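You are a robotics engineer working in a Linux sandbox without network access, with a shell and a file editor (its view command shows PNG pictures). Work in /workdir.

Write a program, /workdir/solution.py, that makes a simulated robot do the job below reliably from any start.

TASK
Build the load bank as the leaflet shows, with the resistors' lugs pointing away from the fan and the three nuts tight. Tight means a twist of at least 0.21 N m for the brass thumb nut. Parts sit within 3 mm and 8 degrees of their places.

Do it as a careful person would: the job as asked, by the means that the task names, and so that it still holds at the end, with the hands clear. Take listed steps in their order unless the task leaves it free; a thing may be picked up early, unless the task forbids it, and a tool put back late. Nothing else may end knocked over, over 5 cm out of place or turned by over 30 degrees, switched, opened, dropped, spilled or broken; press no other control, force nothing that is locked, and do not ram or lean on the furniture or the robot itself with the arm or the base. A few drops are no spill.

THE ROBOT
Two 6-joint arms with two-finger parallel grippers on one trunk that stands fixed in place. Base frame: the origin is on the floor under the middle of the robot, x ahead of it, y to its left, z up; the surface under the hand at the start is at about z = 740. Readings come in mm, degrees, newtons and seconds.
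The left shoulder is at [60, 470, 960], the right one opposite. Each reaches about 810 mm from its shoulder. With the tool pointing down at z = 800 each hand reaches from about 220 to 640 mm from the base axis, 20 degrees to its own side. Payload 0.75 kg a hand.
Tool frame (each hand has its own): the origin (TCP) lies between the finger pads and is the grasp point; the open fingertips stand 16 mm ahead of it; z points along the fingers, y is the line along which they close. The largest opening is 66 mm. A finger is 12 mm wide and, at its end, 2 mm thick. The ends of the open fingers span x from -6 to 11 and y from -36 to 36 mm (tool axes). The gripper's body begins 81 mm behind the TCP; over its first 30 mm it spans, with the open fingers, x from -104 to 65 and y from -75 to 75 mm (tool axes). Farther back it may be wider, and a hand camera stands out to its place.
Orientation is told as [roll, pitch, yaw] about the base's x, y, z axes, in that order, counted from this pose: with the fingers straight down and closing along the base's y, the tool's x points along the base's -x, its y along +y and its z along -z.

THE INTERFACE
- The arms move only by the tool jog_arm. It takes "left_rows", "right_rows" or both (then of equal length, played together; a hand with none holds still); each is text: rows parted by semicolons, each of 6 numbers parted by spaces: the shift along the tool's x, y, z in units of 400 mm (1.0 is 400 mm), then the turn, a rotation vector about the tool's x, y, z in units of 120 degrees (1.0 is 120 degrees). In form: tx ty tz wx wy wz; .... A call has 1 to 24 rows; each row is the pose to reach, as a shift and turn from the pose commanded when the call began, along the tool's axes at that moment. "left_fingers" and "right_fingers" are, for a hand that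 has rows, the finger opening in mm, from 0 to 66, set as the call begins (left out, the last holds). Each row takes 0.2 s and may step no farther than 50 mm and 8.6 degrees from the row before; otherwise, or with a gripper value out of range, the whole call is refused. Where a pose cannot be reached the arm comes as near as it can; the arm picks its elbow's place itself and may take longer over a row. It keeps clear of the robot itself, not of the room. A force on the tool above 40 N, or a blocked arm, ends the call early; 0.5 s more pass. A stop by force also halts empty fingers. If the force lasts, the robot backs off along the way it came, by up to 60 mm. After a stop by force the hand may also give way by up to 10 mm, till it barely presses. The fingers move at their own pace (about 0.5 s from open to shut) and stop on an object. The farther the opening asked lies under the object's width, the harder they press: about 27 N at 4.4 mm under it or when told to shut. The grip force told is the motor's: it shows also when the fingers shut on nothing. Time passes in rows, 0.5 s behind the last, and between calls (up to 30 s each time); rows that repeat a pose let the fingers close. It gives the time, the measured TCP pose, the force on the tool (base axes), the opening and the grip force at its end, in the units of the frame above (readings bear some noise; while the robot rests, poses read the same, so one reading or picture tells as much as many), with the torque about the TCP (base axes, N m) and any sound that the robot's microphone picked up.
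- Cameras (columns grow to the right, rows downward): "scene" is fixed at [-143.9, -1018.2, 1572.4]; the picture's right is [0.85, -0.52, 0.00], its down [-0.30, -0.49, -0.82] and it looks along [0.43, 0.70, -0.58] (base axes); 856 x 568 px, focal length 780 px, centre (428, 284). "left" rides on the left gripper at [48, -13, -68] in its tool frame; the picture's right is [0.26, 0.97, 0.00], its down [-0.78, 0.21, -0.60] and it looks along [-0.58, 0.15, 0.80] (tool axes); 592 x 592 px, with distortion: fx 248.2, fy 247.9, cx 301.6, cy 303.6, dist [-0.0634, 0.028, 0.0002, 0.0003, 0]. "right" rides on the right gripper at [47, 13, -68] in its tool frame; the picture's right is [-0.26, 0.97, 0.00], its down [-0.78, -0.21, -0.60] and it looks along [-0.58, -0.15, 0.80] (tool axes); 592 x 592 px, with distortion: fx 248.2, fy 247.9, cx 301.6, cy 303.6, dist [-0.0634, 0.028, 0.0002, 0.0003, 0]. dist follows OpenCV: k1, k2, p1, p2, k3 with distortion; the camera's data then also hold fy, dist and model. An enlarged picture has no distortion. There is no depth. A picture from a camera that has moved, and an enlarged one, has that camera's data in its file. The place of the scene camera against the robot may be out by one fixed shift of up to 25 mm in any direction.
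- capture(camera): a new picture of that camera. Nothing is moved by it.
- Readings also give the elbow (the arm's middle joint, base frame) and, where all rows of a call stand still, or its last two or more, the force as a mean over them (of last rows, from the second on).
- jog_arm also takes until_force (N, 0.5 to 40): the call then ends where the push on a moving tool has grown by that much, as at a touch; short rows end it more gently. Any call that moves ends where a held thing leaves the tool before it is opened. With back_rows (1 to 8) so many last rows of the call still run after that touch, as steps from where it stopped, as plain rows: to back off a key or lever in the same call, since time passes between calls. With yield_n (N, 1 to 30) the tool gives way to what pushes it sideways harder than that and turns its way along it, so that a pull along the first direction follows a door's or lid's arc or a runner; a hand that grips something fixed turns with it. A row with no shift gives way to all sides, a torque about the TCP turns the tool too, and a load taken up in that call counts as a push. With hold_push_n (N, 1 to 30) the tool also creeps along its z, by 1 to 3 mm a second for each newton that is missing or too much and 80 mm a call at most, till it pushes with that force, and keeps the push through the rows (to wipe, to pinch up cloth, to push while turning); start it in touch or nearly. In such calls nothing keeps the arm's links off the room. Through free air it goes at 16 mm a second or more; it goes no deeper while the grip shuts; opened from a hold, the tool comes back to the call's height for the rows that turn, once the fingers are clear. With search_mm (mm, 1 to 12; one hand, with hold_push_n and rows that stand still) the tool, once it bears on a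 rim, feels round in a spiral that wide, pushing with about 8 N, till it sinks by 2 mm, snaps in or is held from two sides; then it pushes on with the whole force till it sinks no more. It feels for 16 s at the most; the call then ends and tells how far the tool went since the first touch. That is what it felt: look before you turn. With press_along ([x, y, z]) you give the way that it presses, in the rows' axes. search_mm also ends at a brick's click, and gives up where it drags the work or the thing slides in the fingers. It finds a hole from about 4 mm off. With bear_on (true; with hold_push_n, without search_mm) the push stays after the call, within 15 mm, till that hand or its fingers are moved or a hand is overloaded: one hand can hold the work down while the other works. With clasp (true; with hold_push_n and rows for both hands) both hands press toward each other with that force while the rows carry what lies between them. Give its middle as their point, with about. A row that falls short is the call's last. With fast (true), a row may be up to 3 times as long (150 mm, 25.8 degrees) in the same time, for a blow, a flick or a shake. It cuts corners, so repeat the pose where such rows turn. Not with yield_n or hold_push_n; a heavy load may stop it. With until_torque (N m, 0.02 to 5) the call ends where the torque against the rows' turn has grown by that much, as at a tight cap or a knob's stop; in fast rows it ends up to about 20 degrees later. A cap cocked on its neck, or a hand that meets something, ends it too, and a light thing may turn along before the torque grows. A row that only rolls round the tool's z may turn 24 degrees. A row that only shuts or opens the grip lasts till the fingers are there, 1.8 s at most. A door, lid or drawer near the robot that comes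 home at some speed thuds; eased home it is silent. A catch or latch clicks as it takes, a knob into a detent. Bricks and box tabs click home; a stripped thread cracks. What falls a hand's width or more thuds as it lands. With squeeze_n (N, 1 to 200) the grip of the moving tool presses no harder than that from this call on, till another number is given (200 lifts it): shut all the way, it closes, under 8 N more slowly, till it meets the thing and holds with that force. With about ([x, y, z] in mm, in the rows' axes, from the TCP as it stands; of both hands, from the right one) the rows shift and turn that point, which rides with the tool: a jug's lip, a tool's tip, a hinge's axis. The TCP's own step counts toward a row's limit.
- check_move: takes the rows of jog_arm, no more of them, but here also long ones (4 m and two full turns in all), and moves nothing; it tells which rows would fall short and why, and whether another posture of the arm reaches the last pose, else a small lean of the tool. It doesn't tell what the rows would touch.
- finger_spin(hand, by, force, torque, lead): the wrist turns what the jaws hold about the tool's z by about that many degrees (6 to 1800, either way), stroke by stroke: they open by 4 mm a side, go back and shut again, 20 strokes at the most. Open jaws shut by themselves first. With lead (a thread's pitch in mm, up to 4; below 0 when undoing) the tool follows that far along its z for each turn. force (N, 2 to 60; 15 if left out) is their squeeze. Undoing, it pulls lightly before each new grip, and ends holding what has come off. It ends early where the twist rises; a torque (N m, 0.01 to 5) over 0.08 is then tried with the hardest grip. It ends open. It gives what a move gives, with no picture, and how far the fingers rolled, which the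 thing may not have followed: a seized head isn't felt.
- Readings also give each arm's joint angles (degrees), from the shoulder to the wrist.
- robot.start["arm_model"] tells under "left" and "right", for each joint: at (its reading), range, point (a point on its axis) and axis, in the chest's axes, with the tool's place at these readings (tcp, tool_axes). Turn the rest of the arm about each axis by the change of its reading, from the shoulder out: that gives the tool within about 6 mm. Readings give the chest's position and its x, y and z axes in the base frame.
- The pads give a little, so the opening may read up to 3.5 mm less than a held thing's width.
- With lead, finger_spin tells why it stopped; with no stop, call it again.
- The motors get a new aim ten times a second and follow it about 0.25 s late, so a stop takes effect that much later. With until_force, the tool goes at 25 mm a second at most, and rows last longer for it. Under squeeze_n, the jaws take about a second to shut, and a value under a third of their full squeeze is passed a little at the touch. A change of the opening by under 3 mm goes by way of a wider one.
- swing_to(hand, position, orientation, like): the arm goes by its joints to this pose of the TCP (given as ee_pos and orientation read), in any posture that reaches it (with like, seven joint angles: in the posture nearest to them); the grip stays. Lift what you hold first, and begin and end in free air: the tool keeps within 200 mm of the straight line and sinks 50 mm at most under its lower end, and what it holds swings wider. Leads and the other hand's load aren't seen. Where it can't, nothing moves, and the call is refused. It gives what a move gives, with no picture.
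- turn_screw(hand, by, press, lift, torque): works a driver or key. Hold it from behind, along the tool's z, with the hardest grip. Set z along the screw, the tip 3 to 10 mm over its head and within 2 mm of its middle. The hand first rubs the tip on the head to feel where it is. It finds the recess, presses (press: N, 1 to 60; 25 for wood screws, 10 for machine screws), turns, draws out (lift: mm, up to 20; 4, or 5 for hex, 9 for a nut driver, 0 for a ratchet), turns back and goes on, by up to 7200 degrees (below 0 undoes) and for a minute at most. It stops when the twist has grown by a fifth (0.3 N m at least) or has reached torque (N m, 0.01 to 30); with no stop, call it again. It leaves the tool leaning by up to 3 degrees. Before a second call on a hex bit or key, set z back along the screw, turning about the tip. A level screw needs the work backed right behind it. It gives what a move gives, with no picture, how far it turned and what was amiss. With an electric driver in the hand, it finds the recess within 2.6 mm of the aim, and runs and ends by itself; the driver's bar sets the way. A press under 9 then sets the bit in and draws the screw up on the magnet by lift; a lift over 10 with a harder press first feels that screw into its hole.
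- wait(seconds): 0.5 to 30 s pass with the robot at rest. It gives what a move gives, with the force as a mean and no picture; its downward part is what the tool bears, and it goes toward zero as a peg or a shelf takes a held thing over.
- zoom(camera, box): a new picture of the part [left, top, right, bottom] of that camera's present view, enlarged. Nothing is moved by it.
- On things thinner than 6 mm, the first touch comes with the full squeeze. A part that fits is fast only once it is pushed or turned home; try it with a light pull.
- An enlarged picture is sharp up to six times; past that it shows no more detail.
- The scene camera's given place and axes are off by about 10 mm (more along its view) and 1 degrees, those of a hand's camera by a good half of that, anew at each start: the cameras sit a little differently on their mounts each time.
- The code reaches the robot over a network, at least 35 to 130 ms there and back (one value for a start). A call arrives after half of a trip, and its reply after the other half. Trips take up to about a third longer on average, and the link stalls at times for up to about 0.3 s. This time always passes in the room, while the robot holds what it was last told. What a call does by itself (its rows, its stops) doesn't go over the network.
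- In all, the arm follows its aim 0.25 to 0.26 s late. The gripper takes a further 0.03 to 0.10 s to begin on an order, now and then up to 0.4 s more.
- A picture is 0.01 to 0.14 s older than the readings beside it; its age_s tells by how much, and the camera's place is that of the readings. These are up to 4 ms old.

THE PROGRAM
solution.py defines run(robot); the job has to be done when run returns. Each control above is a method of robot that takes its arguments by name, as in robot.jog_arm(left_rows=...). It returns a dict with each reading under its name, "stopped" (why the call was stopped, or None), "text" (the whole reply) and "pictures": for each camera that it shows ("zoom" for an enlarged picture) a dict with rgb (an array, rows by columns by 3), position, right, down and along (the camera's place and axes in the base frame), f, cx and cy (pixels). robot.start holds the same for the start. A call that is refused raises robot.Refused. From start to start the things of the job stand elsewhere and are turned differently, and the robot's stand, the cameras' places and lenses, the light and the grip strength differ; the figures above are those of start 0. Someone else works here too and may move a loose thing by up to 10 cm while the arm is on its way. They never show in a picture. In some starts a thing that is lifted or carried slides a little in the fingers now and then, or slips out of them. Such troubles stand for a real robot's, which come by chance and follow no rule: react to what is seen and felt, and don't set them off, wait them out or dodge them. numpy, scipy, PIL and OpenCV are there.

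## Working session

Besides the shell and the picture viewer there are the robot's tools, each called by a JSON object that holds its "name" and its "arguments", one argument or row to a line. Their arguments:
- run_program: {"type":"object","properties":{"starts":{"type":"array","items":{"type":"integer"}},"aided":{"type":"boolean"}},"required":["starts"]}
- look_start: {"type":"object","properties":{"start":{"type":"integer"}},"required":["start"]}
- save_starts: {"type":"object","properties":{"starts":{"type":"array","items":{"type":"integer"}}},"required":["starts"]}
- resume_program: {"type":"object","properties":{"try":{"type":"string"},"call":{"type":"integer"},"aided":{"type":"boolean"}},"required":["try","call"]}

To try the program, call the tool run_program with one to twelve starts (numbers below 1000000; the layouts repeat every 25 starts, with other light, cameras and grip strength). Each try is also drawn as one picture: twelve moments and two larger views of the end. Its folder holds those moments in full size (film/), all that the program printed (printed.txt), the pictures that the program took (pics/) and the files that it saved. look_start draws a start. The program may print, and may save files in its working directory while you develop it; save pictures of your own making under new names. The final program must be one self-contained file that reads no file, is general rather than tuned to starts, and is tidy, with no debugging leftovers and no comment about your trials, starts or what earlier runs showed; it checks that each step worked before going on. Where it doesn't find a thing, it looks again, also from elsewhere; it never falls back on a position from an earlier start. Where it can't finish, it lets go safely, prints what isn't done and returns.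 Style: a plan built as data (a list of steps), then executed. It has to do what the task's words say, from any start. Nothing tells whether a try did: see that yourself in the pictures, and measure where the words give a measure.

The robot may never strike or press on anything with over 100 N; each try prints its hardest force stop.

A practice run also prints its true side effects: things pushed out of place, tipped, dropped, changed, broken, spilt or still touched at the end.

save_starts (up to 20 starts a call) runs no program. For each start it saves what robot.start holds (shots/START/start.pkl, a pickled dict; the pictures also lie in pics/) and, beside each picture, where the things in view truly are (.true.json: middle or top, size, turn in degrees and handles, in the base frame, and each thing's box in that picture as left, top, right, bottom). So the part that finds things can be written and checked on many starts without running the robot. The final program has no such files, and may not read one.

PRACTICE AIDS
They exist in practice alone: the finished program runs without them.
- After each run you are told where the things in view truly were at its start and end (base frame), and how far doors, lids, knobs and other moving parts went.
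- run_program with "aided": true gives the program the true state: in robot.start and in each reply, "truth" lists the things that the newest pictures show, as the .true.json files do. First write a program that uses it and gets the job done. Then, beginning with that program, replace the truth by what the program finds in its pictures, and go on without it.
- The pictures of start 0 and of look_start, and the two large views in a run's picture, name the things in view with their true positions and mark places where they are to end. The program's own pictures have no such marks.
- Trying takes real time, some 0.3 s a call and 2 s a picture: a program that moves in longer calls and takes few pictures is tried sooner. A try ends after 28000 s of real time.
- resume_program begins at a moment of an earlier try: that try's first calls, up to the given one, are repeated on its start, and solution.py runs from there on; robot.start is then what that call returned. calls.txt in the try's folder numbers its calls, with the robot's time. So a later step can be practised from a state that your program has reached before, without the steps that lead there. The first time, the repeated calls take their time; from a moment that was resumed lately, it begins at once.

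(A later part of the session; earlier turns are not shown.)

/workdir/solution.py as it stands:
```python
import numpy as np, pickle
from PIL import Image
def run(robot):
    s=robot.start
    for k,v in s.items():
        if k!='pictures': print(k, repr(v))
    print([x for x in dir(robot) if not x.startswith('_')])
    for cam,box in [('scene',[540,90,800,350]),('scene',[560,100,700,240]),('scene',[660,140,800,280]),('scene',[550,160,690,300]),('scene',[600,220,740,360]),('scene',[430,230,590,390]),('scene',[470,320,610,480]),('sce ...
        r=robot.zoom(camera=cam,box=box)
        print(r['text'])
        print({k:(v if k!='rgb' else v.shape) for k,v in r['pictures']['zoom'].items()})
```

View /workdir/pics/m1.png

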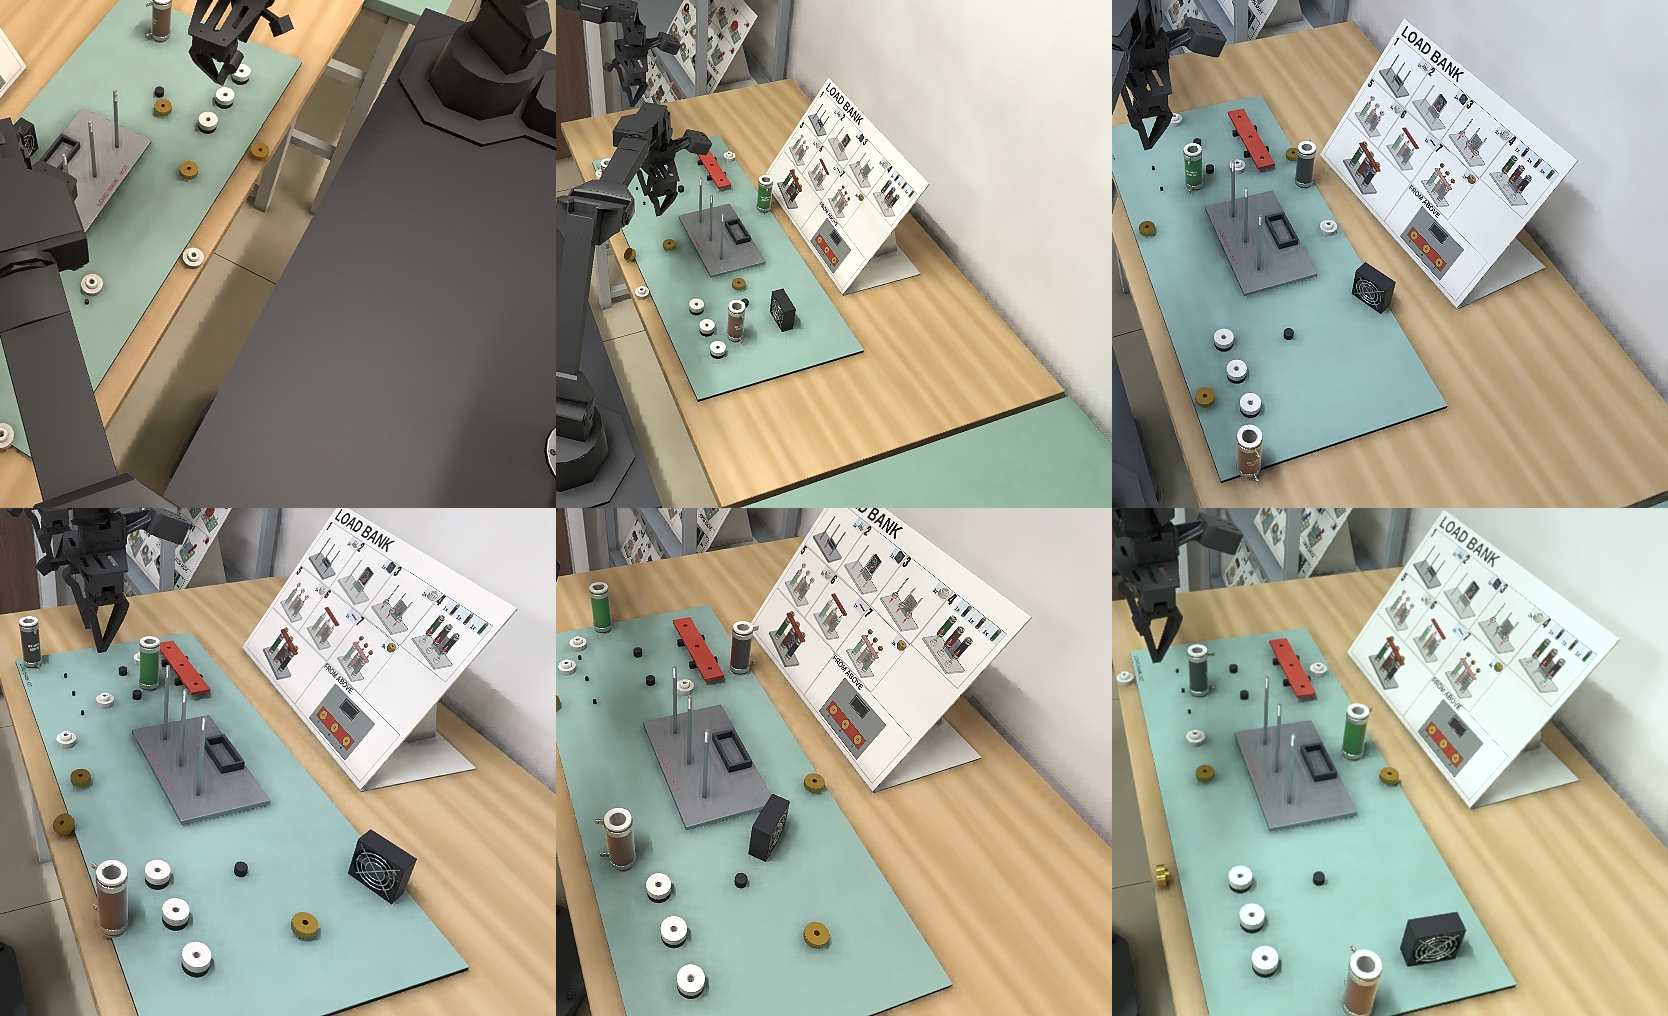

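```bash
mkdir -p /workdir/dev; cd /workdir/dev; cat > lib0.py <<'E'
import numpy as np, cv2, pickle, time
from scipy.spatial.transform import Rotation as Rot
R0=np.diag([-1.,1.,-1.])
def rv(v): return Rot.from_rotvec(np.radians(np.asarray(v,float))).as_matrix()
def lg(R): return np.degrees(Rot.from_matrix(R).as_rotvec())
def rpy2R(o): return Rot.from_euler('xyz',o,degrees=True).as_matrix()@R0
def R2rpy(R): return Rot.from_matrix(R@R0).as_euler('xyz',degrees=True)
def unit(v): v=np.asarray(v,float); return v/np.linalg.norm(v)
np.set_printoptions(precision=2,suppress=True,linewidth=200)
class Bot:
    def __init__(s,robot):
        s.r=robot; s.last=dict(robot.start); s.cmd={h:s.pose(h) for h in('left','right')}; s.log=[]
    def pose(s,h): return np.array(s.last[h+'_ee_pos'],float),rpy2R(s.last[h+'_orientation'])
    def upd(s,r): s.last.update(r); return r
    def move(s,h,p=None,R=None,step=30,astep=8,hold=0,fingers=None,**kw):
        p0,Q=s.cmd[h]; p=p0 if p is None else np.array(p,float); R=Q if R is None else R
        n=max(1,int(np.ceil(max(np.linalg.norm(p-p0)/step,np.linalg.norm(lg(Q.T@R))/astep))))
        w=lg(Q.T@R); poses=[(p0+(p-p0)*k/n,Q@rv(w*k/n)) for k in range(1,n+1)]+[(p,R)]*hold
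        for i in range(0,len(poses),24):
            p0,Q=s.cmd[h]; part=poses[i:i+24]
            rows=';'.join(' '.join('%.6f'%x for x in np.r_[Q.T@(a-p0)/400,lg(Q.T@b)/120]) for a,b in part)
            a={h+'_rows':rows}
            if fingers is not None: a[h+'_fingers']=fingers
            r=s.upd(s.r.jog_arm(**a,**kw)); s.cmd[h]=part[-1]
            if r['stopped']: print('STOP',r['stopped']); s.cmd[h]=s.pose(h); break
        return r
    def show(s,h,tag=''):
        p,R=s.pose(h); c,Q=s.cmd[h]
        print(tag,h,'t',s.last['clock'],'pos',p,'err',p-c,'rot',lg(R@Q.T),'F',s.last[h+'_force'],'T',s.last[h+'_wrist_torque'],'w',s.last[h+'_width'],s.last[h+'_gripper_force'],'q',s.last[h+'_joint angles'])
    def cap(s,c): return s.upd(s.r.capture(camera=c))['pictures'][c]
    def zoom(s,c,box): return s.upd(s.r.zoom(camera=c,box=[int(x) for x in box]))['pictures']['zoom']
def proj(pic,P):
    d=np.atleast_2d(P)-pic['position']; z=d@pic['along']
    return np.c_[pic['cx']+pic['f']*(d@pic['right'])/z,pic['cy']+pic['f']*(d@pic['down'])/z]
E
cat > e1.py <<'E'
def run(robot):
    b=Bot(robot); sc=robot.start['pictures']['scene']
    t=time.time()
    r=b.move('right',[380,-150,960],rpy2R([0,0,0])); print(r['text']); print(r.keys(), r.get('pictures',{}).keys()); b.show('right')
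    b.move('left',[380,200,980],rpy2R([0,0,0]));b.show('left')
    # left camera looks along -y at the right hand
    b.move('left',[380,160,1000],rpy2R([0,0,-90]));b.show('left')
    b.move('left',[380,160,1020],Rot.from_euler('x',-54,degrees=True).as_matrix()@rpy2R([0,0,-90]));b.show('left')
    print('time',time.time()-t)
    for yaw in [0,90,-90]:
        b.move('right',[380,-150,960],rpy2R([0,0,yaw]));b.show('right')
        t=time.time()
        pic=b.cap('left'); print('cap',time.time()-t, b.last['text'])
        u=proj(pic,[380,-150,1040])[0]
        b.zoom('left',[u[0]-110,u[1]-110,u[0]+110,u[1]+110])
        u=proj(sc,[380,-150,1040])[0]
        b.zoom('scene',[u[0]-150,max(0,u[1]-120),u[0]+150,u[1]+120])
    b.move('right',[380,-150,960],rpy2R([0,0,0]));b.show('right')
    b.cap('right')
    b.move('right',fingers=30,hold=3); b.cap('right');b.show('right')
    b.move('right',fingers=0,hold=3); b.cap('right');b.show('right')
    b.move('right',fingers=66,hold=3)
    for ax in range(3):
        for k in range(8):
            d=np.zeros(3); d[ax]=1 if k<5 else -1
            b.move('right',b.cmd['right'][0]+d); b.show('right',f'ax{ax} {k}')
    print(robot.check_move(right_rows='-0.8 0.5 0 0 0 0')['text'])
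E
cat lib0.py e1.py > ../solution.py
```

```text
(no output)
```

{"name": "run_program", "arguments": {
  "starts": [4],
  "aided": true
}}

```text
start 4: the program ran to its end; ended at 43 s after 48 calls; force stops 0; side effects: none; picture: runs/004_start4/film.png
truly, at the start (base frame, mm): ceramic bush middle [541.0, 121.0, 756.0], turned -152.0 degrees; ceramic bush middle [395.0, -370.0, 758.0], turned 180.0 degrees; green resistor middle [526.0, 42.0, 793.0], turned 167.0 degrees; ceramic bush middle [353.0, -75.0, 756.0], turned -168.0 degrees; ceramic bush middle [395.0, -430.0, 758.0], turned 180.0 degrees; brown resistor middle [322.0, -411.0, 793.0], turned -148.0 degrees; ceramic bush middle [439.0, 10.0, 756.0], turned -3.0 degrees; ceramic bush middle [395.0, -490.0, 758.0], turned 180.0 degrees; black resistor middle [350.0, 164.0, 793.0], turned 13.0 degrees; red tie bar middle [595.0, 60.0, 763.0], turned -90.0 degrees; cooling fan middle [641.0, -454.0, 778.0], turned 112.0 degrees; brass thumb nut middle [310.0, -249.0, 751.0], turned 52.0 degrees; brass thumb nut middle [351.0, -172.0, 755.0], turned 152.0 degrees; brass thumb nut middle [525.0, -487.0, 755.0], turned 64.0 degrees; load bank kit board middle [495.0, -190.0, 750.0], turned -90.0 degrees; load bank base middle [520.0, -190.0, 818.0], turned -90.0 degrees
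truly, at the end (base frame, mm): ceramic bush middle [541.0, 121.0, 756.0], turned -152.0 degrees; ceramic bush middle [395.0, -370.0, 758.0], turned 180.0 degrees; green resistor middle [526.0, 42.0, 793.0], turned 167.0 degrees; ceramic bush middle [353.0, -75.0, 756.0], turned -168.0 degrees; ceramic bush middle [395.0, -430.0, 758.0], turned 180.0 degrees; brown resistor middle [322.0, -411.0, 793.0], turned -148.0 degrees; ceramic bush middle [439.0, 10.0, 756.0], turned -3.0 degrees; ceramic bush middle [395.0, -490.0, 758.0], turned 180.0 degrees; black resistor middle [350.0, 164.0, 793.0], turned 13.0 degrees; red tie bar middle [595.0, 60.0, 763.0], turned -90.0 degrees; cooling fan middle [641.0, -454.0, 778.0], turned 112.0 degrees; brass thumb nut middle [310.0, -249.0, 751.0], turned 52.0 degrees; brass thumb nut middle [351.0, -172.0, 755.0], turned 152.0 degrees; brass thumb nut middle [525.0, -487.0, 755.0], turned 64.0 degrees; load bank kit board middle [495.0, -190.0, 750.0], turned -90.0 degrees; load bank base middle [520.0, -190.0, 818.0], turned -90.0 degrees
.3  3.9] rot [ 0.4 -0.4  0. ] F [-14.0, -13.0, -3.9] T [0.24, -0.31, 0.06] w 66.0 0.0 q [45.0, 20.1, 0.0, 81.0, 0.0, 78.4, 44.9]
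ax1 4 right t 34.6 pos [ 381.9 -147.8  964.1] err [-0.1 -2.8  4.1] rot [ 0.4 -0.4  0. ] F [-13.2, -13.5, -5.1] T [0.27, -0.31, 0.06] w 66.0 0.1 q [45.0, 20.1, 0.0, 80.9, 0.0, 78.5, 45.0]
ax1 5 right t 35.4 pos [ 381.8 -147.5  963.6] err [-0.2 -1.5  3.6] rot [ 0.3 -0.4  0. ] F [-11.9, -11.0, -4.1] T [0.15, -0.21, 0.04] w 66.0 0.0 q [45.1, 20.2, 0.0, 80.8, 0.0, 78.5, 45.0]
ax1 6 right t 36.2 pos [ 381.9 -147.5  963.7] err [-0.1 -0.5  3.7] rot [ 0.3 -0.4  0. ] F [-4.6, -3.9, 0.8] T [-0.08, 0.06, -0.01] w 66.0 0.0 q [45.1, 20.2, 0.0, 80.8, 0.0, 78.5, 45.0]
ax1 7 right t 37.0 pos [ 381.9 -147.5  963.6] err [-0.1  0.5  3.6] rot [ 0.3 -0.4  0. ] F [-0.2, 0.1, 3.3] T [-0.19, 0.16, 0.01] w 66.0 0.1 q [45.1, 20.2, 0.0, 80.8, 0.0, 78.5, 45.0]
ax2 0 right t 37.7 pos [ 381.9 -147.5  963.5] err [-0.1  0.5  2.5] rot [ 0.3 -0.4  0. ] F [-0.9, -1.5, 1.3] T [0.04, -0.04, -0.01] w 66.0 0.0 q [45.1, 20.2, 0.0, 80.8, 0.0, 78.5, 45.0]
ax2 1 right t 38.5 pos [ 381.9 -147.5  963.4] err [-0.1  0.5  1.4] rot [ 0.3 -0.4  0. ] F [-3.7, -3.4, -0.8] T [0.15, -0.2, 0.02] w 66.0 0.0 q [45.1, 20.3, 0.0, 80.8, 0.0, 78.5, 45.0]
ax2 2 right t 39.3 pos [ 381.3 -148.1  963.5] err [-0.7 -0.1  0.5] rot [ 0.1 -0.2  0. ] F [-5.7, -6.0, -3.0] T [0.25, -0.31, -0.02] w 66.0 0.1 q [45.1, 20.3, 0.0, 80.8, 0.0, 78.7, 45.0]
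ax2 3 right t 40.0 pos [ 381.2 -148.3  963.5] err [-0.8 -0.3 -0.5] rot [ 0.1 -0.1  0. ] F [-4.3, -3.3, -3.7] T [0.25, -0.3, -0.01] w 66.0 0.2 q [45.1, 20.3, 0.0, 80.8, 0.0, 78.8, 45.0]
ax2 4 right t 40.8 pos [ 381.2 -148.3  963.6] err [-0.8 -0.3 -1.4] rot [ 0.1 -0.1  0. ] F [-3.1, -3.5, -3.2] T [0.26, -0.28, 0.0] w 66.0 0.0 q [45.1, 20.3, 0.0, 80.8, 0.0, 78.8, 45.0]
ax2 5 right t 41.6 pos [ 381.2 -148.3  963.7] err [-0.8 -0.3 -0.3] rot [ 0.1 -0.1  0. ] F [-3.3, -3.9, -2.1] T [0.26, -0.26, -0.01] w 66.0 0.0 q [45.1, 20.3, 0.0, 80.8, 0.0, 78.9, 45.0]
ax2 6 right t 42.3 pos [ 381.3 -148.3  963.8] err [-0.7 -0.3  0.8] rot [ 0.1 -0.1  0. ] F [-1.8, -2.5, 0.7] T [-0.04, -0.02, 0.01] w 66.0 0.1 q [45.1, 20.3, 0.0, 80.7, 0.0, 78.9, 45.0]
ax2 7 right t 43.1 pos [ 381.3 -148.2  963.8] err [-0.7 -0.2  1.8] rot [ 0.1 -0.1  0. ] F [-1.3, -1.5, 1.6] T [-0.21, 0.19, 0.04] w 66.0 0.0 q [45.1, 20.3, 0.0, 80.7, 0.0, 78.9, 45.0]
right hand would fall short: row 1 (row 1: the arm is stretched; short by 259.0 mm and 0.0 degrees; no clear posture reaches the last pose from here)
```

```bash
cd /workdir; d=$(ls -d runs/* | tail -1); cat $d/printed.txt | cut -c1-230; ls $d/pics/*.png; head -20 $d/calls.txt | cut -c1-200
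```

```text
clock: 0.8
left_ee_pos: [390.1, 148.8, 962.5]
left_orientation: [0.6, 0.7, -0.1]
left_force: [-6.4, 7.2, -3.5]
left_wrist_torque: [-0.22, -0.29, -0.04]
left_width: 65.7
left_gripper_force: 0.0
left_joint angles: [44.2, 22.2, 0.0, 78.0, 0.0, 80.8, 44.0]
left_elbow: [179.9, 353.4, 1216.2]
right_ee_pos: [381.2, -149.6, 969.3]
right_orientation: [0.5, -0.5, 0.1]
right_force: [3.4, 2.2, 5.6]
right_wrist_torque: [-0.19, 0.32, 0.02]
right_width: 65.8
right_gripper_force: 0.0
right_joint angles: [45.0, 19.4, 0.0, 80.9, 0.0, 78.9, 44.8]
right_elbow: [172.1, -360.4, 1223.3]
right joints allow a turn about the tool's z of: [130.0, -220.0]
chest position: [-0.0, 0.1, 960.0]
chest axes: [[1.0, 0.0, 0.0], [0.0, 1.0, 0.0], [0.0, 0.0, 1.0]]
dict_keys(['stopped', 'text', 'clock', 'left_ee_pos', 'left_orientation', 'left_force', 'left_wrist_torque', 'left_width', 'left_gripper_force', 'left_joint angles', 'left_elbow', 'right_ee_pos', 'right_orientation', 'right_force'
 right t 0.8 pos [ 381.2 -149.6  969.3] err [1.2 0.4 9.3] rot [ 0.5 -0.5  0.1] F [3.4, 2.2, 5.6] T [-0.19, 0.32, 0.02] w 65.8 0.0 q [45.0, 19.4, 0.0, 80.9, 0.0, 78.9, 44.8]
 left t 1.7 pos [379.  197.4 973.6] err [-1.  -2.6 -6.4] rot [0.7  0.9  0.19] F [13.7, -11.1, 4.1] T [0.18, 0.29, 0.07] w 65.7 0.2 q [40.5, 14.0, 0.0, 88.2, 0.1, 79.0, 40.6]
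 left t 4.7 pos [ 379.8  163.5 1003.9] err [-0.2  3.5  3.9] rot [-0.4 -0.4  0.7] F [-11.7, 12.9, -5.7] T [-0.26, -0.25, 0.03] w 65.7 0.0 q [43.8, 16.5, 0.0, 78.8, 0.0, 84.2, -45.6]
 left t 6.8 pos [ 381.8  159.3 1014.8] err [ 1.8 -0.7 -5.2] rot [ 0.6   0.65 -0.19] F [11.2, -7.6, -0.2] T [0.1, -0.14, 0.22] w 65.7 0.0 q [24.9, 4.4, 0.0, 109.4, 60.5, 57.2, -96.0]
time 6.995387315750122
 right t 7.6 pos [ 380.2 -149.5  966.4] err [0.2 0.5 6.4] rot [ 0.3 -0.4  0.1] F [1.3, 0.2, 4.3] T [-0.15, 0.27, 0.02] w 65.8 0.0 q [45.1, 19.6, 0.0, 81.2, 0.0, 78.7, 44.9]
cap 2.3018312454223633 taken
 right t 10.8 pos [ 380.2 -149.2  964. ] err [0.2 0.8 4. ] rot [ 0.4 -0.4 -0.5] F [-8.8, -8.3, -2.1] T [0.19, -0.13, -0.04] w 65.8 0.0 q [45.1, 19.7, 0.0, 81.6, -0.1, 78.2, -44.5]
cap 1.359734296798706 taken
 right t 16.1 pos [ 380.1 -149.   963.5] err [0.1 1.  3.5] rot [ 0.4 -0.4  0.6] F [-1.0, -1.1, 1.1] T [0.2, -0.08, 0.01] w 65.8 0.0 q [45.1, 19.7, 0.0, 81.6, 0.0, 78.1, 134.5]
cap 1.603316307067871 taken
 right t 19.4 pos [ 380.2 -149.1  963.2] err [0.2 0.9 3.2] rot [ 0.4 -0.4 -0.3] F [2.2, 1.8, 2.8] T [0.13, -0.05, -0.04] w 65.8 0.0 q [45.1, 19.8, 0.0, 81.6, 0.0, 78.1, 45.3]
 right t 21.0 pos [ 380.3 -149.3  962.8] err [0.3 0.7 2.8] rot [ 0.3 -0.4  0. ] F [1.7, 1.0, 2.1] T [0.18, -0.1, -0.08] w 29.9 0.0 q [45.1, 19.8, 0.0, 81.7, -0.1, 78.1, 45.1]
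 right t 22.7 pos [ 380.4 -149.5  962.6] err [0.4 0.5 2.6] rot [ 0.2 -0.5  0. ] F [-2.0, -3.4, 0.6] T [0.2, -0.12, 0.0] w 0.2 26.2 q [45.1, 19.8, 0.0, 81.7, -0.2, 78.1, 45.1]
ax0 0 right t 25.4 pos [ 379.7 -149.6  962.6] err [-1.3  0.4  2.6] rot [ 0.1 -0.2  0. ] F [-7.5, -7.5, -3.4] T [0.28, -0.18, -0.06] w 66.0 0.0 q [45.1, 19.8, 0.0, 81.7, 0.0, 78.3, 45.1]
ax0 1 right t 26.1 pos [ 380.2 -150.   962.6] err [-1.8  0.   2.6] rot [ 0.1 -0.2 -0.1] F [-7.3, -5.8, -2.1] T [-0.06, -0.03, -0.06] w 66.0 0.1 q [45.0, 19.8, 0.0, 81.7, 0.0, 78.3, 45.0]
ax0 2 right t 26.9 pos [ 380.6 -150.3  962.6] err [-2.4 -0.3  2.6] rot [ 0.1 -0.2 -0.1] F [-7.9, -5.9, -2.1] T [-0.04, -0.04, -0.05] w 66.0 0.1 q [44.9, 19.8, 0.0, 81.6, 0.0, 78.3, 45.0]
ax0 3 right t 27.7 pos [ 381.  -150.2  962.9] err [-3.  -0.2  2.9] rot [ 0.2 -0.3 -0.1] F [-13.7, -11.4, -4.4] T [0.12, -0.18, -0.03] w 66.0 0.0 q [44.9, 19.8, 0.0, 81.6, 0.0, 78.3, 44.9]
ax0 4 right t 28.4 pos [ 382.6 -150.7  963.4] err [-2.4 -0.7  3.4] rot [ 0.3 -0.4 -0.1] F [-13.9, -12.7, -4.5] T [0.15, -0.21, -0.02] w 66.0 0.0 q [44.8, 20.0, 0.0, 81.3, 0.0, 78.3, 44.8]
ax0 5 right t 29.2 pos [ 382.8 -150.6  963.4] err [-1.2 -0.6  3.4] rot [ 0.3 -0.4 -0.1] F [-8.2, -8.0, -1.7] T [0.09, -0.17, -0.02] w 66.0 0.1 q [44.7, 20.0, 0.0, 81.2, 0.0, 78.3, 44.8]
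ax0 6 right t 30.0 pos [ 382.9 -150.6  963.5] err [-0.1 -0.6  3.5] rot [ 0.3 -0.4 -0.1] F [-6.4, -6.5, -1.8] T [0.11, -0.13, 0.03] w 66.0 0.0 q [44.7, 20.0, 0.0, 81.2, 0.0, 78.3, 44.8]
ax0 7 right t 30.8 pos [ 382.9 -150.5  963.5] err [ 0.9 -0.5  3.5] rot [ 0.3 -0.4 -0.1] F [-3.3, -4.4, -1.0] T [0.06, -0.09, 0.04] w 66.0 0.1 q [44.7, 20.0, 0.0, 81.2, 0.0, 78.3, 44.8]
ax1 0 right t 31.6 pos [ 382.9 -150.5  963.5] err [ 0.9 -1.5  3.5] rot [ 0.3 -0.4 -0.1] F [-3.4, -5.2, 0.0] T [0.01, -0.06, 0.01] w 66.0 0.0 q [44.7, 20.0, 0.0, 81.2, 0.0, 78.3, 44.8]
ax1 1 right t 32.3 pos [ 382.9 -150.4  963.5] err [ 0.9 -2.4  3.5] rot [ 0.3 -0.4 -0.1] F [-6.8, -8.0, -0.8] T [-0.07, 0.0, 0.03] w 66.0 0.1 q [44.8, 20.0, 0.0, 81.2, 0.0, 78.3, 44.8]
ax1 2 right t 33.1 pos [ 382.1 -149.1  963.6] err [ 0.1 -2.1  3.6] rot [ 0.3 -0.4  0. ] F [-9.5, -12.6, -5.1] T [0.23, -0.28, 0.01] w 66.0 0.1 q [44.9, 20.0, 0.0, 81.2, 0.0, 78.3, 44.9]
ax1 3 right t 33.9 pos [ 381.9 -148.3  963.9] err [-0.1 -2.3  3.9] rot [ 0.4 -0.4  0. ] F [-14.0, -13.0, -3.9] T [0.24, -0.31, 0.06] w 66.0 0.0 q [45.0, 20.1, 0.0, 81.0, 0.0, 78.4, 44.9]
ax1 4 right t 34.6 pos [ 381.9 -147.8  964.1] err [-0.1 -2.8  4.1] rot [ 0.4 -0.4  0. ] F [-13.2, -13.5, -5.1] T [0.27, -0.31, 0.06] w 66.0 0.1 q [45.0, 20.1, 0.0, 80.9, 0.0, 78.5, 45.0]
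ax1 5 right t 35.4 pos [ 381.8 -147.5  963.6] err [-0.2 -1.5  3.6] rot [ 0.3 -0.4  0. ] F [-11.9, -11.0, -4.1] T [0.15, -0.21, 0.04] w 66.0 0.0 q [45.1, 20.2, 0.0, 80.8, 0.0, 78.5, 45.0]
ax1 6 right t 36.2 pos [ 381.9 -147.5  963.7] err [-0.1 -0.5  3.7] rot [ 0.3 -0.4  0. ] F [-4.6, -3.9, 0.8] T [-0.08, 0.06, -0.01] w 66.0 0.0 q [45.1, 20.2, 0.0, 80.8, 0.0, 78.5, 45.0]
ax1 7 right t 37.0 pos [ 381.9 -147.5  963.6] err [-0.1  0.5  3.6] rot [ 0.3 -0.4  0. ] F [-0.2, 0.1, 3.3] T [-0.19, 0.16, 0.01] w 66.0 0.1 q [45.1, 20.2, 0.0, 80.8, 0.0, 78.5, 45.0]
ax2 0 right t 37.7 pos [ 381.9 -147.5  963.5] err [-0.1  0.5  2.5] rot [ 0.3 -0.4  0. ] F [-0.9, -1.5, 1.3] T [0.04, -0.04, -0.01] w 66.0 0.0 q [45.1, 20.2, 0.0, 80.8, 0.0, 78.5, 45.0]
ax2 1 right t 38.5 pos [ 381.9 -147.5  963.4] err [-0.1  0.5  1.4] rot [ 0.3 -0.4  0. ] F [-3.7, -3.4, -0.8] T [0.15, -0.2, 0.02] w 66.0 0.0 q [45.1, 20.3, 0.0, 80.8, 0.0, 78.5, 45.0]
ax2 2 right t 39.3 pos [ 381.3 -148.1  963.5] err [-0.7 -0.1  0.5] rot [ 0.1 -0.2  0. ] F [-5.7, -6.0, -3.0] T [0.25, -0.31, -0.02] w 66.0 0.1 q [45.1, 20.3, 0.0, 80.8, 0.0, 78.7, 45.0]
ax2 3 right t 40.0 pos [ 381.2 -148.3  963.5] err [-0.8 -0.3 -0.5] rot [ 0.1 -0.1  0. ] F [-4.3, -3.3, -3.7] T [0.25, -0.3, -0.01] w 66.0 0.2 q [45.1, 20.3, 0.0, 80.8, 0.0, 78.8, 45.0]
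ax2 4 right t 40.8 pos [ 381.2 -148.3  963.6] err [-0.8 -0.3 -1.4] rot [ 0.1 -0.1  0. ] F [-3.1, -3.5, -3.2] T [0.26, -0.28, 0.0] w 66.0 0.0 q [45.1, 20.3, 0.0, 80.8, 0.0, 78.8, 45.0]
ax2 5 right t 41.6 pos [ 381.2 -148.3  963.7] err [-0.8 -0.3 -0.3] rot [ 0.1 -0.1  0. ] F [-3.3, -3.9, -2.1] T [0.26, -0.26, -0.01] w 66.0 0.0 q [45.1, 20.3, 0.0, 80.8, 0.0, 78.9, 45.0]
ax2 6 right t 42.3 pos [ 381.3 -148.3  963.8] err [-0.7 -0.3  0.8] rot [ 0.1 -0.1  0. ] F [-1.8, -2.5, 0.7] T [-0.04, -0.02, 0.01] w 66.0 0.1 q [45.1, 20.3, 0.0, 80.7, 0.0, 78.9, 45.0]
ax2 7 right t 43.1 pos [ 381.3 -148.2  963.8] err [-0.7 -0.2  1.8] rot [ 0.1 -0.1  0. ] F [-1.3, -1.5, 1.6] T [-0.21, 0.19, 0.04] w 66.0 0.0 q [45.1, 20.3, 0.0, 80.7, 0.0, 78.9, 45.0]
right hand would fall short: row 1 (row 1: the arm is stretched; short by 259.0 mm and 0.0 degrees; no clear posture reaches the last pose from here)
runs/004_start4/pics/000_left.png
runs/004_start4/pics/000_right.png
runs/004_start4/pics/000_scene.png
runs/004_start4/pics/007_left.png
runs/004_start4/pics/008_zoom.png
runs/004_start4/pics/009_zoom.png
runs/004_start4/pics/011_left.png
runs/004_start4/pics/012_zoom.png
runs/004_start4/pics/013_zoom.png
runs/004_start4/pics/016_left.png
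runs/004_start4/pics/017_zoom.png
runs/004_start4/pics/018_zoom.png
runs/004_start4/pics/020_right.png
runs/004_start4/pics/022_right.png
runs/004_start4/pics/025_right.png
1 0.8 s jog_arm
2 1.7 s jog_arm
3 4.7 s jog_arm
4 6.8 s jog_arm
5 7.6 s jog_arm
6 7.6 s capture
7 7.7 s zoom
8 7.8 s zoom
9 10.8 s jog_arm
10 10.8 s capture
11 10.9 s zoom
12 11.0 s zoom
13 16.1 s jog_arm
14 16.2 s capture
15 16.3 s zoom
16 16.4 s zoom
17 19.4 s jog_arm
18 19.4 s capture
19 21.0 s jog_arm
20 21.1 s capture
```

```bash
cd /workdir; cat > dev/mont.py <<'E'
import sys
from PIL import Image, ImageDraw
import numpy as np
out,cols,size=sys.argv[1],int(sys.argv[2]),int(sys.argv[3]); fs=sys.argv[4:]
ims=[Image.open(f).convert('RGB') for f in fs]
ims=[im.resize((int(im.width*size/im.height),size),Image.LANCZOS) for im in ims]
w=max(im.width for im in ims); rows=(len(ims)+cols-1)//cols
W=Image.new('RGB',(w*cols,size*rows))
for i,im in enumerate(ims):
    ImageDraw.Draw(im).text((3,3),fs[i].split('/')[-1],fill=(255,255,0)); W.paste(im,(w*(i%cols),size*(i//cols)))
W.save(out)
E
d=runs/004_start4/pics; python3 dev/mont.py pics/m.png 3 500 $d/008_zoom.png $d/012_zoom.png $d/017_zoom.png $d/020_right.png $d/022_right.png $d/025_right.png;  python3 dev/mont.py pics/m2.png 3 360 $d/009_zoom.png $d/013_zoom.png $d/018_zoom.png
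```

```text
(no output)
```

View /workdir/pics/m.png

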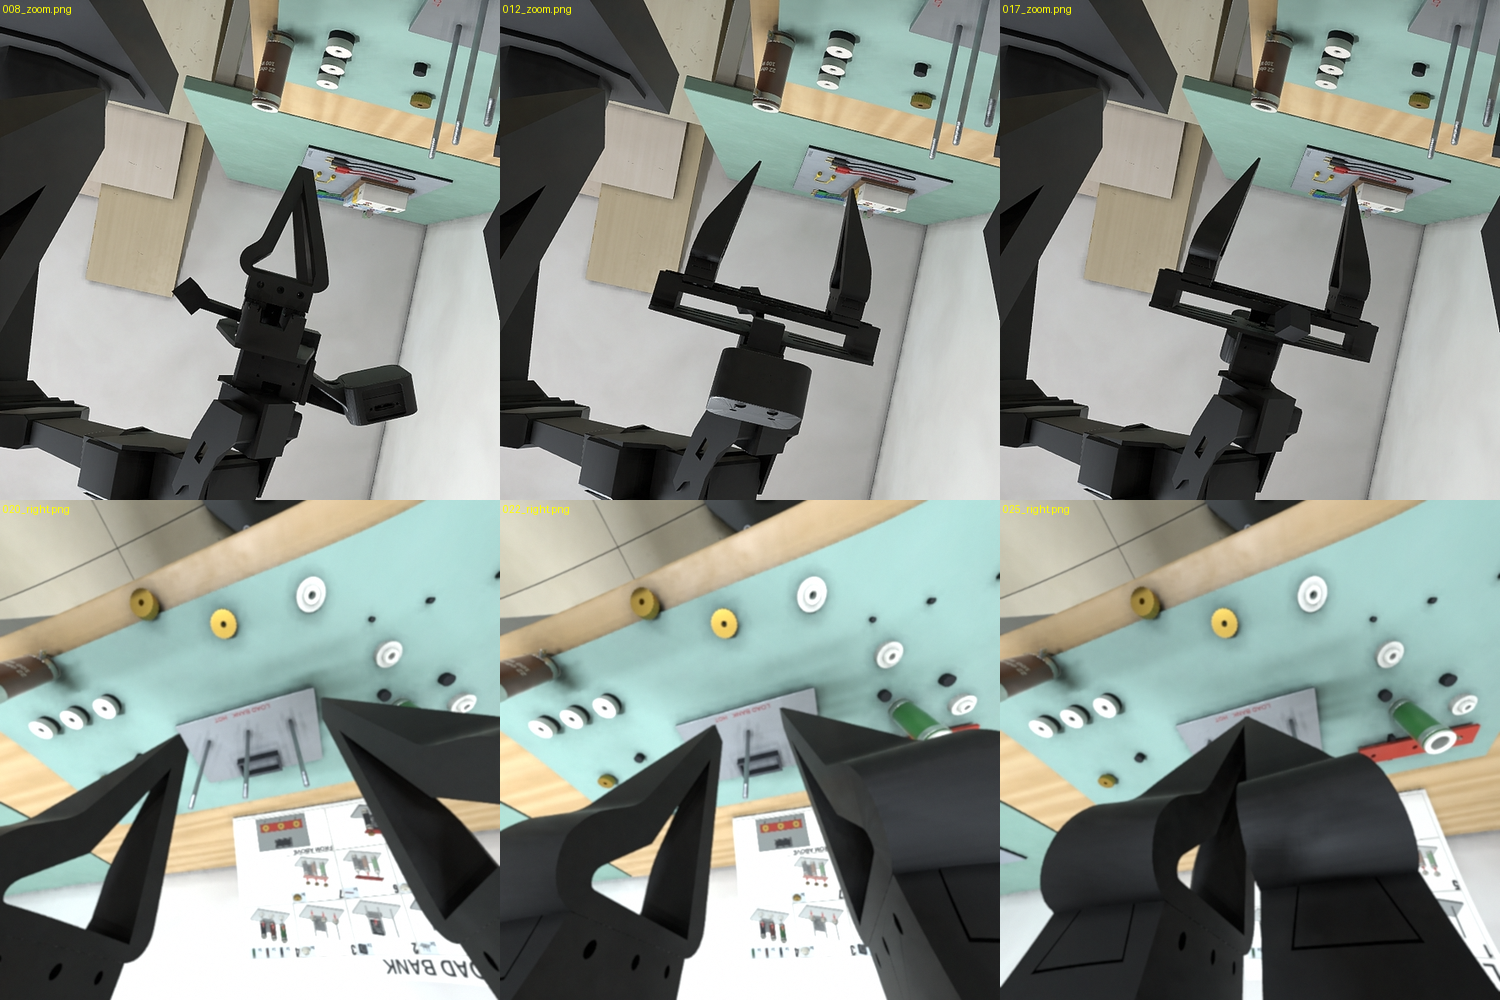

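View /workdir/pics/m2.png

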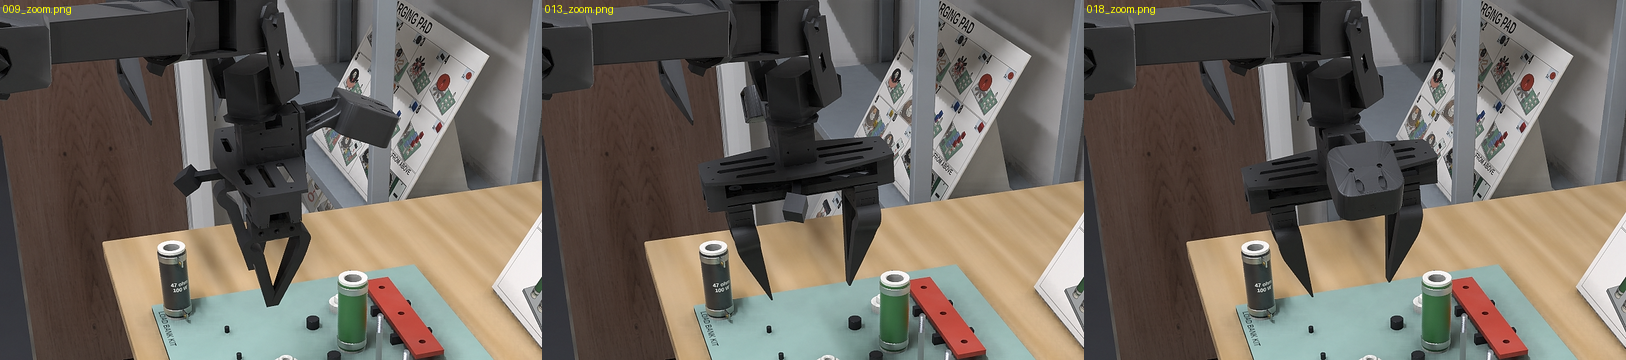

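```bash
cd /workdir/dev; cat >> lib0.py <<'E'
def Rx(a): c,s=np.cos(np.radians(a)),np.sin(np.radians(a)); return np.array([[1,0,0],[0,c,-s],[0,s,c]])
def Ry(a): c,s=np.cos(np.radians(a)),np.sin(np.radians(a)); return np.array([[c,0,s],[0,1,0],[-s,0,c]])
def Rz(a): c,s=np.cos(np.radians(a)),np.sin(np.radians(a)); return np.array([[c,-s,0],[s,c,0],[0,0,1]])
SH={'left':np.array([60.,470,960]),'right':np.array([60.,-470,960])}
RT=np.array([[0,0,1.],[0,1,0],[-1,0,0]]); LT=199.7
def fk(h,q,full=False):
    A=Rz(q[0]); e=SH[h]+A@Ry(q[1])@[60,0,300]; B=A@Ry(q[1]+q[2]-90); w=e+B[:,0]*300
    C=B@Rx(q[3]); D=C@Ry(q[4]); R=D@Rx(q[5])@RT; p=w+R[:,2]*LT
    if full: return p,R,np.array([SH[h],SH[h],e,w,w,w]),np.array([[0,0,1],A[:,1],A[:,1],B[:,0],C[:,1],D[:,0]])
    return p,R
def jac(h,q):
    p,R,o,a=fk(h,q,True); return np.r_[np.cross(a,p-o).T/1000,a.T]
def ik(h,p,R):
    w=p-R[:,2]*LT-SH[h]; q0=np.degrees(np.arctan2(w[1],w[0])); d=np.linalg.norm(w); L=np.hypot(60,300)
    c=(L*L+d*d-9e4)/(2*L*d)
    if c>1: return None
    up=np.degrees(np.arccos(w[2]/d)-np.arccos(c)); q1=up-np.degrees(np.arctan2(60,300))
    q2=np.degrees(np.arccos((d*d-L*L-9e4)/(600*L))+np.arctan2(60,300))
    M=(Rz(q0)@Ry(q1+q2-90)).T@R@RT.T
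    q4=np.degrees(np.arccos(M[0,0])); q3=np.degrees(np.arctan2(M[1,0],-M[2,0])); q5=np.degrees(np.arctan2(M[0,1],M[0,2]))
    return np.array([q0,q1,q2,q3,q4,q5])
def qread(h,r):
    q=np.delete(np.array(r[h+'_joint angles']),2); return q*([-1,1,1,-1,1,-1] if h=='left' else 1)
def rec(b,h,tag):
    r=b.last; b.log.append(dict(tag=tag,h=h,t=r['clock'],cmd=b.cmd[h],pose=b.pose(h),q=qread(h,r),F=r[h+'_force'],T=r[h+'_wrist_torque'],w=r[h+'_width'],g=r[h+'_gripper_force']))
E
cat > e2.py <<'E'
def run(robot):
    b=Bot(robot); h='right'
    b.move('left',[300,300,1050],rpy2R([0,0,0]))
    for P in ([480,-200,960],):
        R=rpy2R([0,0,0]); q0=ik(h,np.array(P,float),R)
        r=b.upd(robot.swing_to(hand=h,position=P,orientation=[0,0,0])); b.cmd[h]=(np.array(P,float),R); rec(b,h,'swing')
        for k in range(6):
            b.upd(robot.wait(seconds=[.5,.5,1,2,4,8][k])); rec(b,h,'wait')
        for j in range(6):
            u=[.25,.2,.25,.4,.4,.4][j]
            for d in [1,2,3,4,5,6,12,11,10,9,8,7,6,5,4,3,2,-10,0]:
                q=q0.copy(); q[j]+=d*u
                b.move(h,*fk(h,q)); rec(b,h,f'j{j}')
                if d in(12,-10):
                    for k in range(3): b.upd(robot.wait(seconds=[.5,1.5,5][k])); rec(b,h,f'j{j}w')
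    pickle.dump(b.log,open('log.pkl','wb'))
E
cat lib0.py e2.py > ../solution.py
```

```text
(no output)
```

{"name": "run_program", "arguments": {
  "starts": [4]
}}

```text
start 4: the program ran to its end; ended at 216 s after 158 calls; force stops 0; side effects: none; picture: runs/005_start4/film.png
truly, at the start (base frame, mm): ceramic bush middle [541.0, 121.0, 756.0], turned -152.0 degrees; ceramic bush middle [395.0, -370.0, 758.0], turned 180.0 degrees; green resistor middle [526.0, 42.0, 793.0], turned 167.0 degrees; ceramic bush middle [353.0, -75.0, 756.0], turned -168.0 degrees; ceramic bush middle [395.0, -430.0, 758.0], turned 180.0 degrees; brown resistor middle [322.0, -411.0, 793.0], turned -148.0 degrees; ceramic bush middle [439.0, 10.0, 756.0], turned -3.0 degrees; ceramic bush middle [395.0, -490.0, 758.0], turned 180.0 degrees; black resistor middle [350.0, 164.0, 793.0], turned 13.0 degrees; red tie bar middle [595.0, 60.0, 763.0], turned -90.0 degrees; cooling fan middle [641.0, -454.0, 778.0], turned 112.0 degrees; brass thumb nut middle [310.0, -249.0, 751.0], turned 52.0 degrees; brass thumb nut middle [351.0, -172.0, 755.0], turned 152.0 degrees; brass thumb nut middle [525.0, -487.0, 755.0], turned 64.0 degrees; load bank kit board middle [495.0, -190.0, 750.0], turned -90.0 degrees; load bank base middle [520.0, -190.0, 818.0], turned -90.0 degrees
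truly, at the end (base frame, mm): ceramic bush middle [541.0, 121.0, 756.0], turned -152.0 degrees; ceramic bush middle [395.0, -370.0, 758.0], turned 180.0 degrees; green resistor middle [526.0, 42.0, 793.0], turned 167.0 degrees; ceramic bush middle [353.0, -75.0, 756.0], turned -168.0 degrees; ceramic bush middle [395.0, -430.0, 758.0], turned 180.0 degrees; brown resistor middle [322.0, -411.0, 793.0], turned -148.0 degrees; ceramic bush middle [439.0, 10.0, 756.0], turned -3.0 degrees; ceramic bush middle [395.0, -490.0, 758.0], turned 180.0 degrees; black resistor middle [350.0, 164.0, 793.0], turned 13.0 degrees; red tie bar middle [595.0, 60.0, 763.0], turned -90.0 degrees; cooling fan middle [641.0, -454.0, 778.0], turned 112.0 degrees; brass thumb nut middle [310.0, -249.0, 751.0], turned 52.0 degrees; brass thumb nut middle [351.0, -172.0, 755.0], turned 152.0 degrees; brass thumb nut middle [525.0, -487.0, 755.0], turned 64.0 degrees; load bank base middle [520.0, -190.0, 818.0], turned -90.0 degrees; load bank kit board middle [495.0, -190.0, 750.0], turned -90.0 degrees
```

```bash
cd /workdir; d=$(ls -d runs/* | tail -1); ls $d; cat > dev/a2.py <<'E'
import sys; sys.path.insert(0,'/workdir/dev')
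from lib0 import *
import matplotlib
E
python3 -c "import matplotlib" ; cat > dev/a2.py <<'E'
import sys; sys.path.insert(0,'/workdir/dev')
from lib0 import *
L=pickle.load(open(sys.argv[1],'rb'))
for j in [-1]+list(range(6)):
    out=[]
    for e in L:
        h=e['h']; qc=ik(h,*e['cmd']); q=ik(h,*e['pose']); tau=jac(h,q).T@np.r_[e['F'],e['T']]
        if j<0 and e['tag'] in('swing','wait'): print(e['t'],qc-q,q-e['q'],tau)
        if e['tag'].startswith(f'j{j}'): out.append((qc[j],q[j],tau[j],e['tag'].endswith('w')))
    if out:
        o=np.array(out,float); print('joint',j); print(' c',o[:,0]-o[-1,0]); print(' e',o[:,0]-o[:,1]); print(' t',o[:,2]); print(' fit',np.polyfit(o[:,0]-o[:,1],o[:,2],1))
E
python3 dev/a2.py $d/log.pkl
```

```text
calls.txt
film
film.png
log.pkl
pics
printed.txt
solution.py
3.0 [-0.15  0.2  -1.55 -0.1   0.82 -0.13] [-0.02 -0.06  0.05 -0.1   0.04  0.07] [-0.21  2.39  6.3  -0.03  3.87  0.04]
4.1 [-0.08 -0.06 -1.19 -0.16  0.64 -0.06] [ 0.01 -0.1   0.09 -0.04 -0.08 -0.01] [ 0.24  2.22  6.14  0.11  3.85 -0.  ]
5.1 [-0.07 -0.09 -1.12 -0.16  0.6  -0.15] [ 0.   -0.07  0.12 -0.04 -0.03  0.08] [0.15 1.94 5.33 0.08 3.33 0.02]
6.7 [-0.06 -0.15 -0.97 -0.16  0.52 -0.14] [-0.01 -0.11  0.07 -0.04  0.05  0.07] [-0.03  1.89  5.15  0.02  3.24  0.02]
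9.3 [-0.05 -0.16 -0.94 -0.1   0.57 -0.14] [-0.01 -0.1   0.14 -0.1  -0.11  0.08] [-0.44  0.8   3.3  -0.09  2.24  0.06]
13.8 [-0.03 -0.24 -0.81 -0.1   0.52 -0.12] [ 0.06 -0.12  0.11 -0.1  -0.06  0.05] [-0.    0.59  2.92 -0.01  2.05 -0.  ]
22.4 [ 0.02 -0.36 -0.7  -0.16  0.45 -0.06] [ 0.01 -0.1   0.1   0.06 -0.09 -0.01] [-0.04 -0.12  1.46  0.03  1.24  0.03]
joint 0
 c [ 0.25  0.5   0.75  1.    1.25  1.5   3.    3.    3.    3.    2.75  2.5   2.25  2.    1.75  1.5   1.25  1.    0.75  0.5  -2.5  -2.5  -2.5  -2.5   0.  ]
 e [ 0.17  0.13  0.16  0.14  0.19  0.17  0.11  0.01 -0.02 -0.03 -0.22 -0.29 -0.27 -0.12 -0.15 -0.23 -0.21 -0.09 -0.11 -0.38 -0.17 -0.13 -0.12 -0.07  0.18]
 t [-0.5  -0.37 -0.08 -0.33  0.09 -0.74 -0.3   0.16 -0.23  0.24  0.21  0.13  0.44  0.3   0.15 -0.09  0.25  0.31  0.07  0.57 -0.27 -0.01  0.42 -0.17 -0.22]
 fit [-1.3  -0.07]
joint 1
 c [ 0.2  0.4  0.6  0.8  1.   1.2  2.4  2.4  2.4  2.4  2.2  2.   1.8  1.6  1.4  1.2  1.   0.8  0.6  0.4 -2.  -2.  -2.  -2.   0. ]
 e [-0.59 -0.39 -0.19 -0.39 -0.3  -0.17 -0.03 -0.02 -0.11 -0.2  -0.49 -0.66 -0.85 -1.05 -1.24 -1.47 -1.62 -1.88 -2.03 -2.2  -2.79 -2.46 -2.39 -2.24 -0.24]
 t [-2.08  0.11 -2.14  0.52 -0.33 -2.52 -0.47 -0.81 -0.53 -0.1  -0.97  2.17  0.4   2.    0.11 -0.34  2.18  3.    0.92 -1.5   0.24 -0.85 -0.39  0.74 -0.01]
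 fit [-0.44 -0.49]
joint 2
 c [ 0.25  0.5   0.75  1.    1.25  1.5   3.    3.    3.    3.    2.75  2.5   2.25  2.    1.75  1.5   1.25  1.    0.75  0.5  -2.5  -2.5  -2.5  -2.5   0.  ]
 e [-0.42 -0.28 -0.04  0.12  0.39  0.15  0.3   0.31  0.36  0.14 -0.04 -0.32 -0.54 -0.5  -0.48 -0.47 -0.24 -0.39 -0.66 -0.4  -1.03 -0.82 -0.78 -0.5   0.66]
 t [-3.01  2.81 -2.81  2.5  -3.15 -2.83 -2.6  -0.47 -0.51  0.5  -0.57 -0.8   4.56  4.6   5.88  5.85  4.64  6.    0.15  5.78  5.42  5.16  2.7   2.12 -2.46]
 fit [-5.24  0.43]
joint 3
 c [ 0.4  0.8  1.2  1.6  2.   2.4  4.8  4.8  4.8  4.8  4.4  4.   3.6  3.2  2.8  2.4  2.   1.6  1.2  0.8 -4.  -4.  -4.  -4.   0. ]
 e [ 0.16  0.    0.4   0.24  0.14  0.04  0.35  0.07  0.07  0.1   0.06 -0.34 -0.15 -0.19 -0.23 -0.18 -0.22 -0.25 -0.29 -0.38 -0.46 -0.37 -0.37 -0.29  0.19]
 t [-0.22 -0.02 -0.06  0.06 -0.06 -0.03  0.14  0.06  0.06  0.03  0.08  0.44  0.09  0.13  0.04 -0.14 -0.05  0.19  0.27  0.3   0.19  0.05  0.15  0.21 -0.04]
 fit [-0.33  0.05]
joint 4
 c [ 0.4  0.8  1.2  1.6  2.   2.4  4.8  4.8  4.8  4.8  4.4  4.   3.6  3.2  2.8  2.4  2.   1.6  1.2  0.8 -4.  -4.  -4.  -4.   0. ]
 e [ 0.18  0.1   0.08  0.4   0.32  0.24  0.42  0.48  0.33  0.23 -0.09 -0.37 -0.17 -0.54 -0.32 -0.05 -0.28 -0.23 -0.51 -0.33 -0.59 -0.17 -0.18 -0.09  0.53]
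 t [-2.31  1.56  1.42 -0.92  0.02 -0.04 -1.   -1.21 -0.87 -0.59  0.42  0.88 -0.23  1.9   0.41 -0.35  0.59  1.12  2.15  0.88  1.21 -0.19 -0.22 -0.09  0.02]
 fit [-2.12  0.13]
joint 5
 c [ 0.4  0.8  1.2  1.6  2.   2.4  4.8  4.8  4.8  4.8  4.4  4.   3.6  3.2  2.8  2.4  2.   1.6  1.2  0.8 -4.  -4.  -4.  -4.   0. ]
 e [ 0.37  0.2   0.39  0.49  0.25  0.26  0.38  0.38  0.38  0.34 -0.06 -0.27 -0.47 -0.37 -0.17 -0.27 -0.47 -0.47 -0.47 -0.08 -0.51 -0.42 -0.43 -0.35  0.22]
 t [ 0.01 -0.03 -0.04 -0.05  0.01 -0.03 -0.07 -0.04 -0.02 -0.01  0.01  0.07  0.06  0.04  0.04 -0.    0.04  0.06  0.03  0.07  0.06  0.03  0.01  0.03 -0.03]
 fit [-0.09  0.  ]Traceback (most recent call last):
  File "<string>", line 1, in <module>
    import matplotlib
ModuleNotFoundError: No module named 'matplotlib'
```

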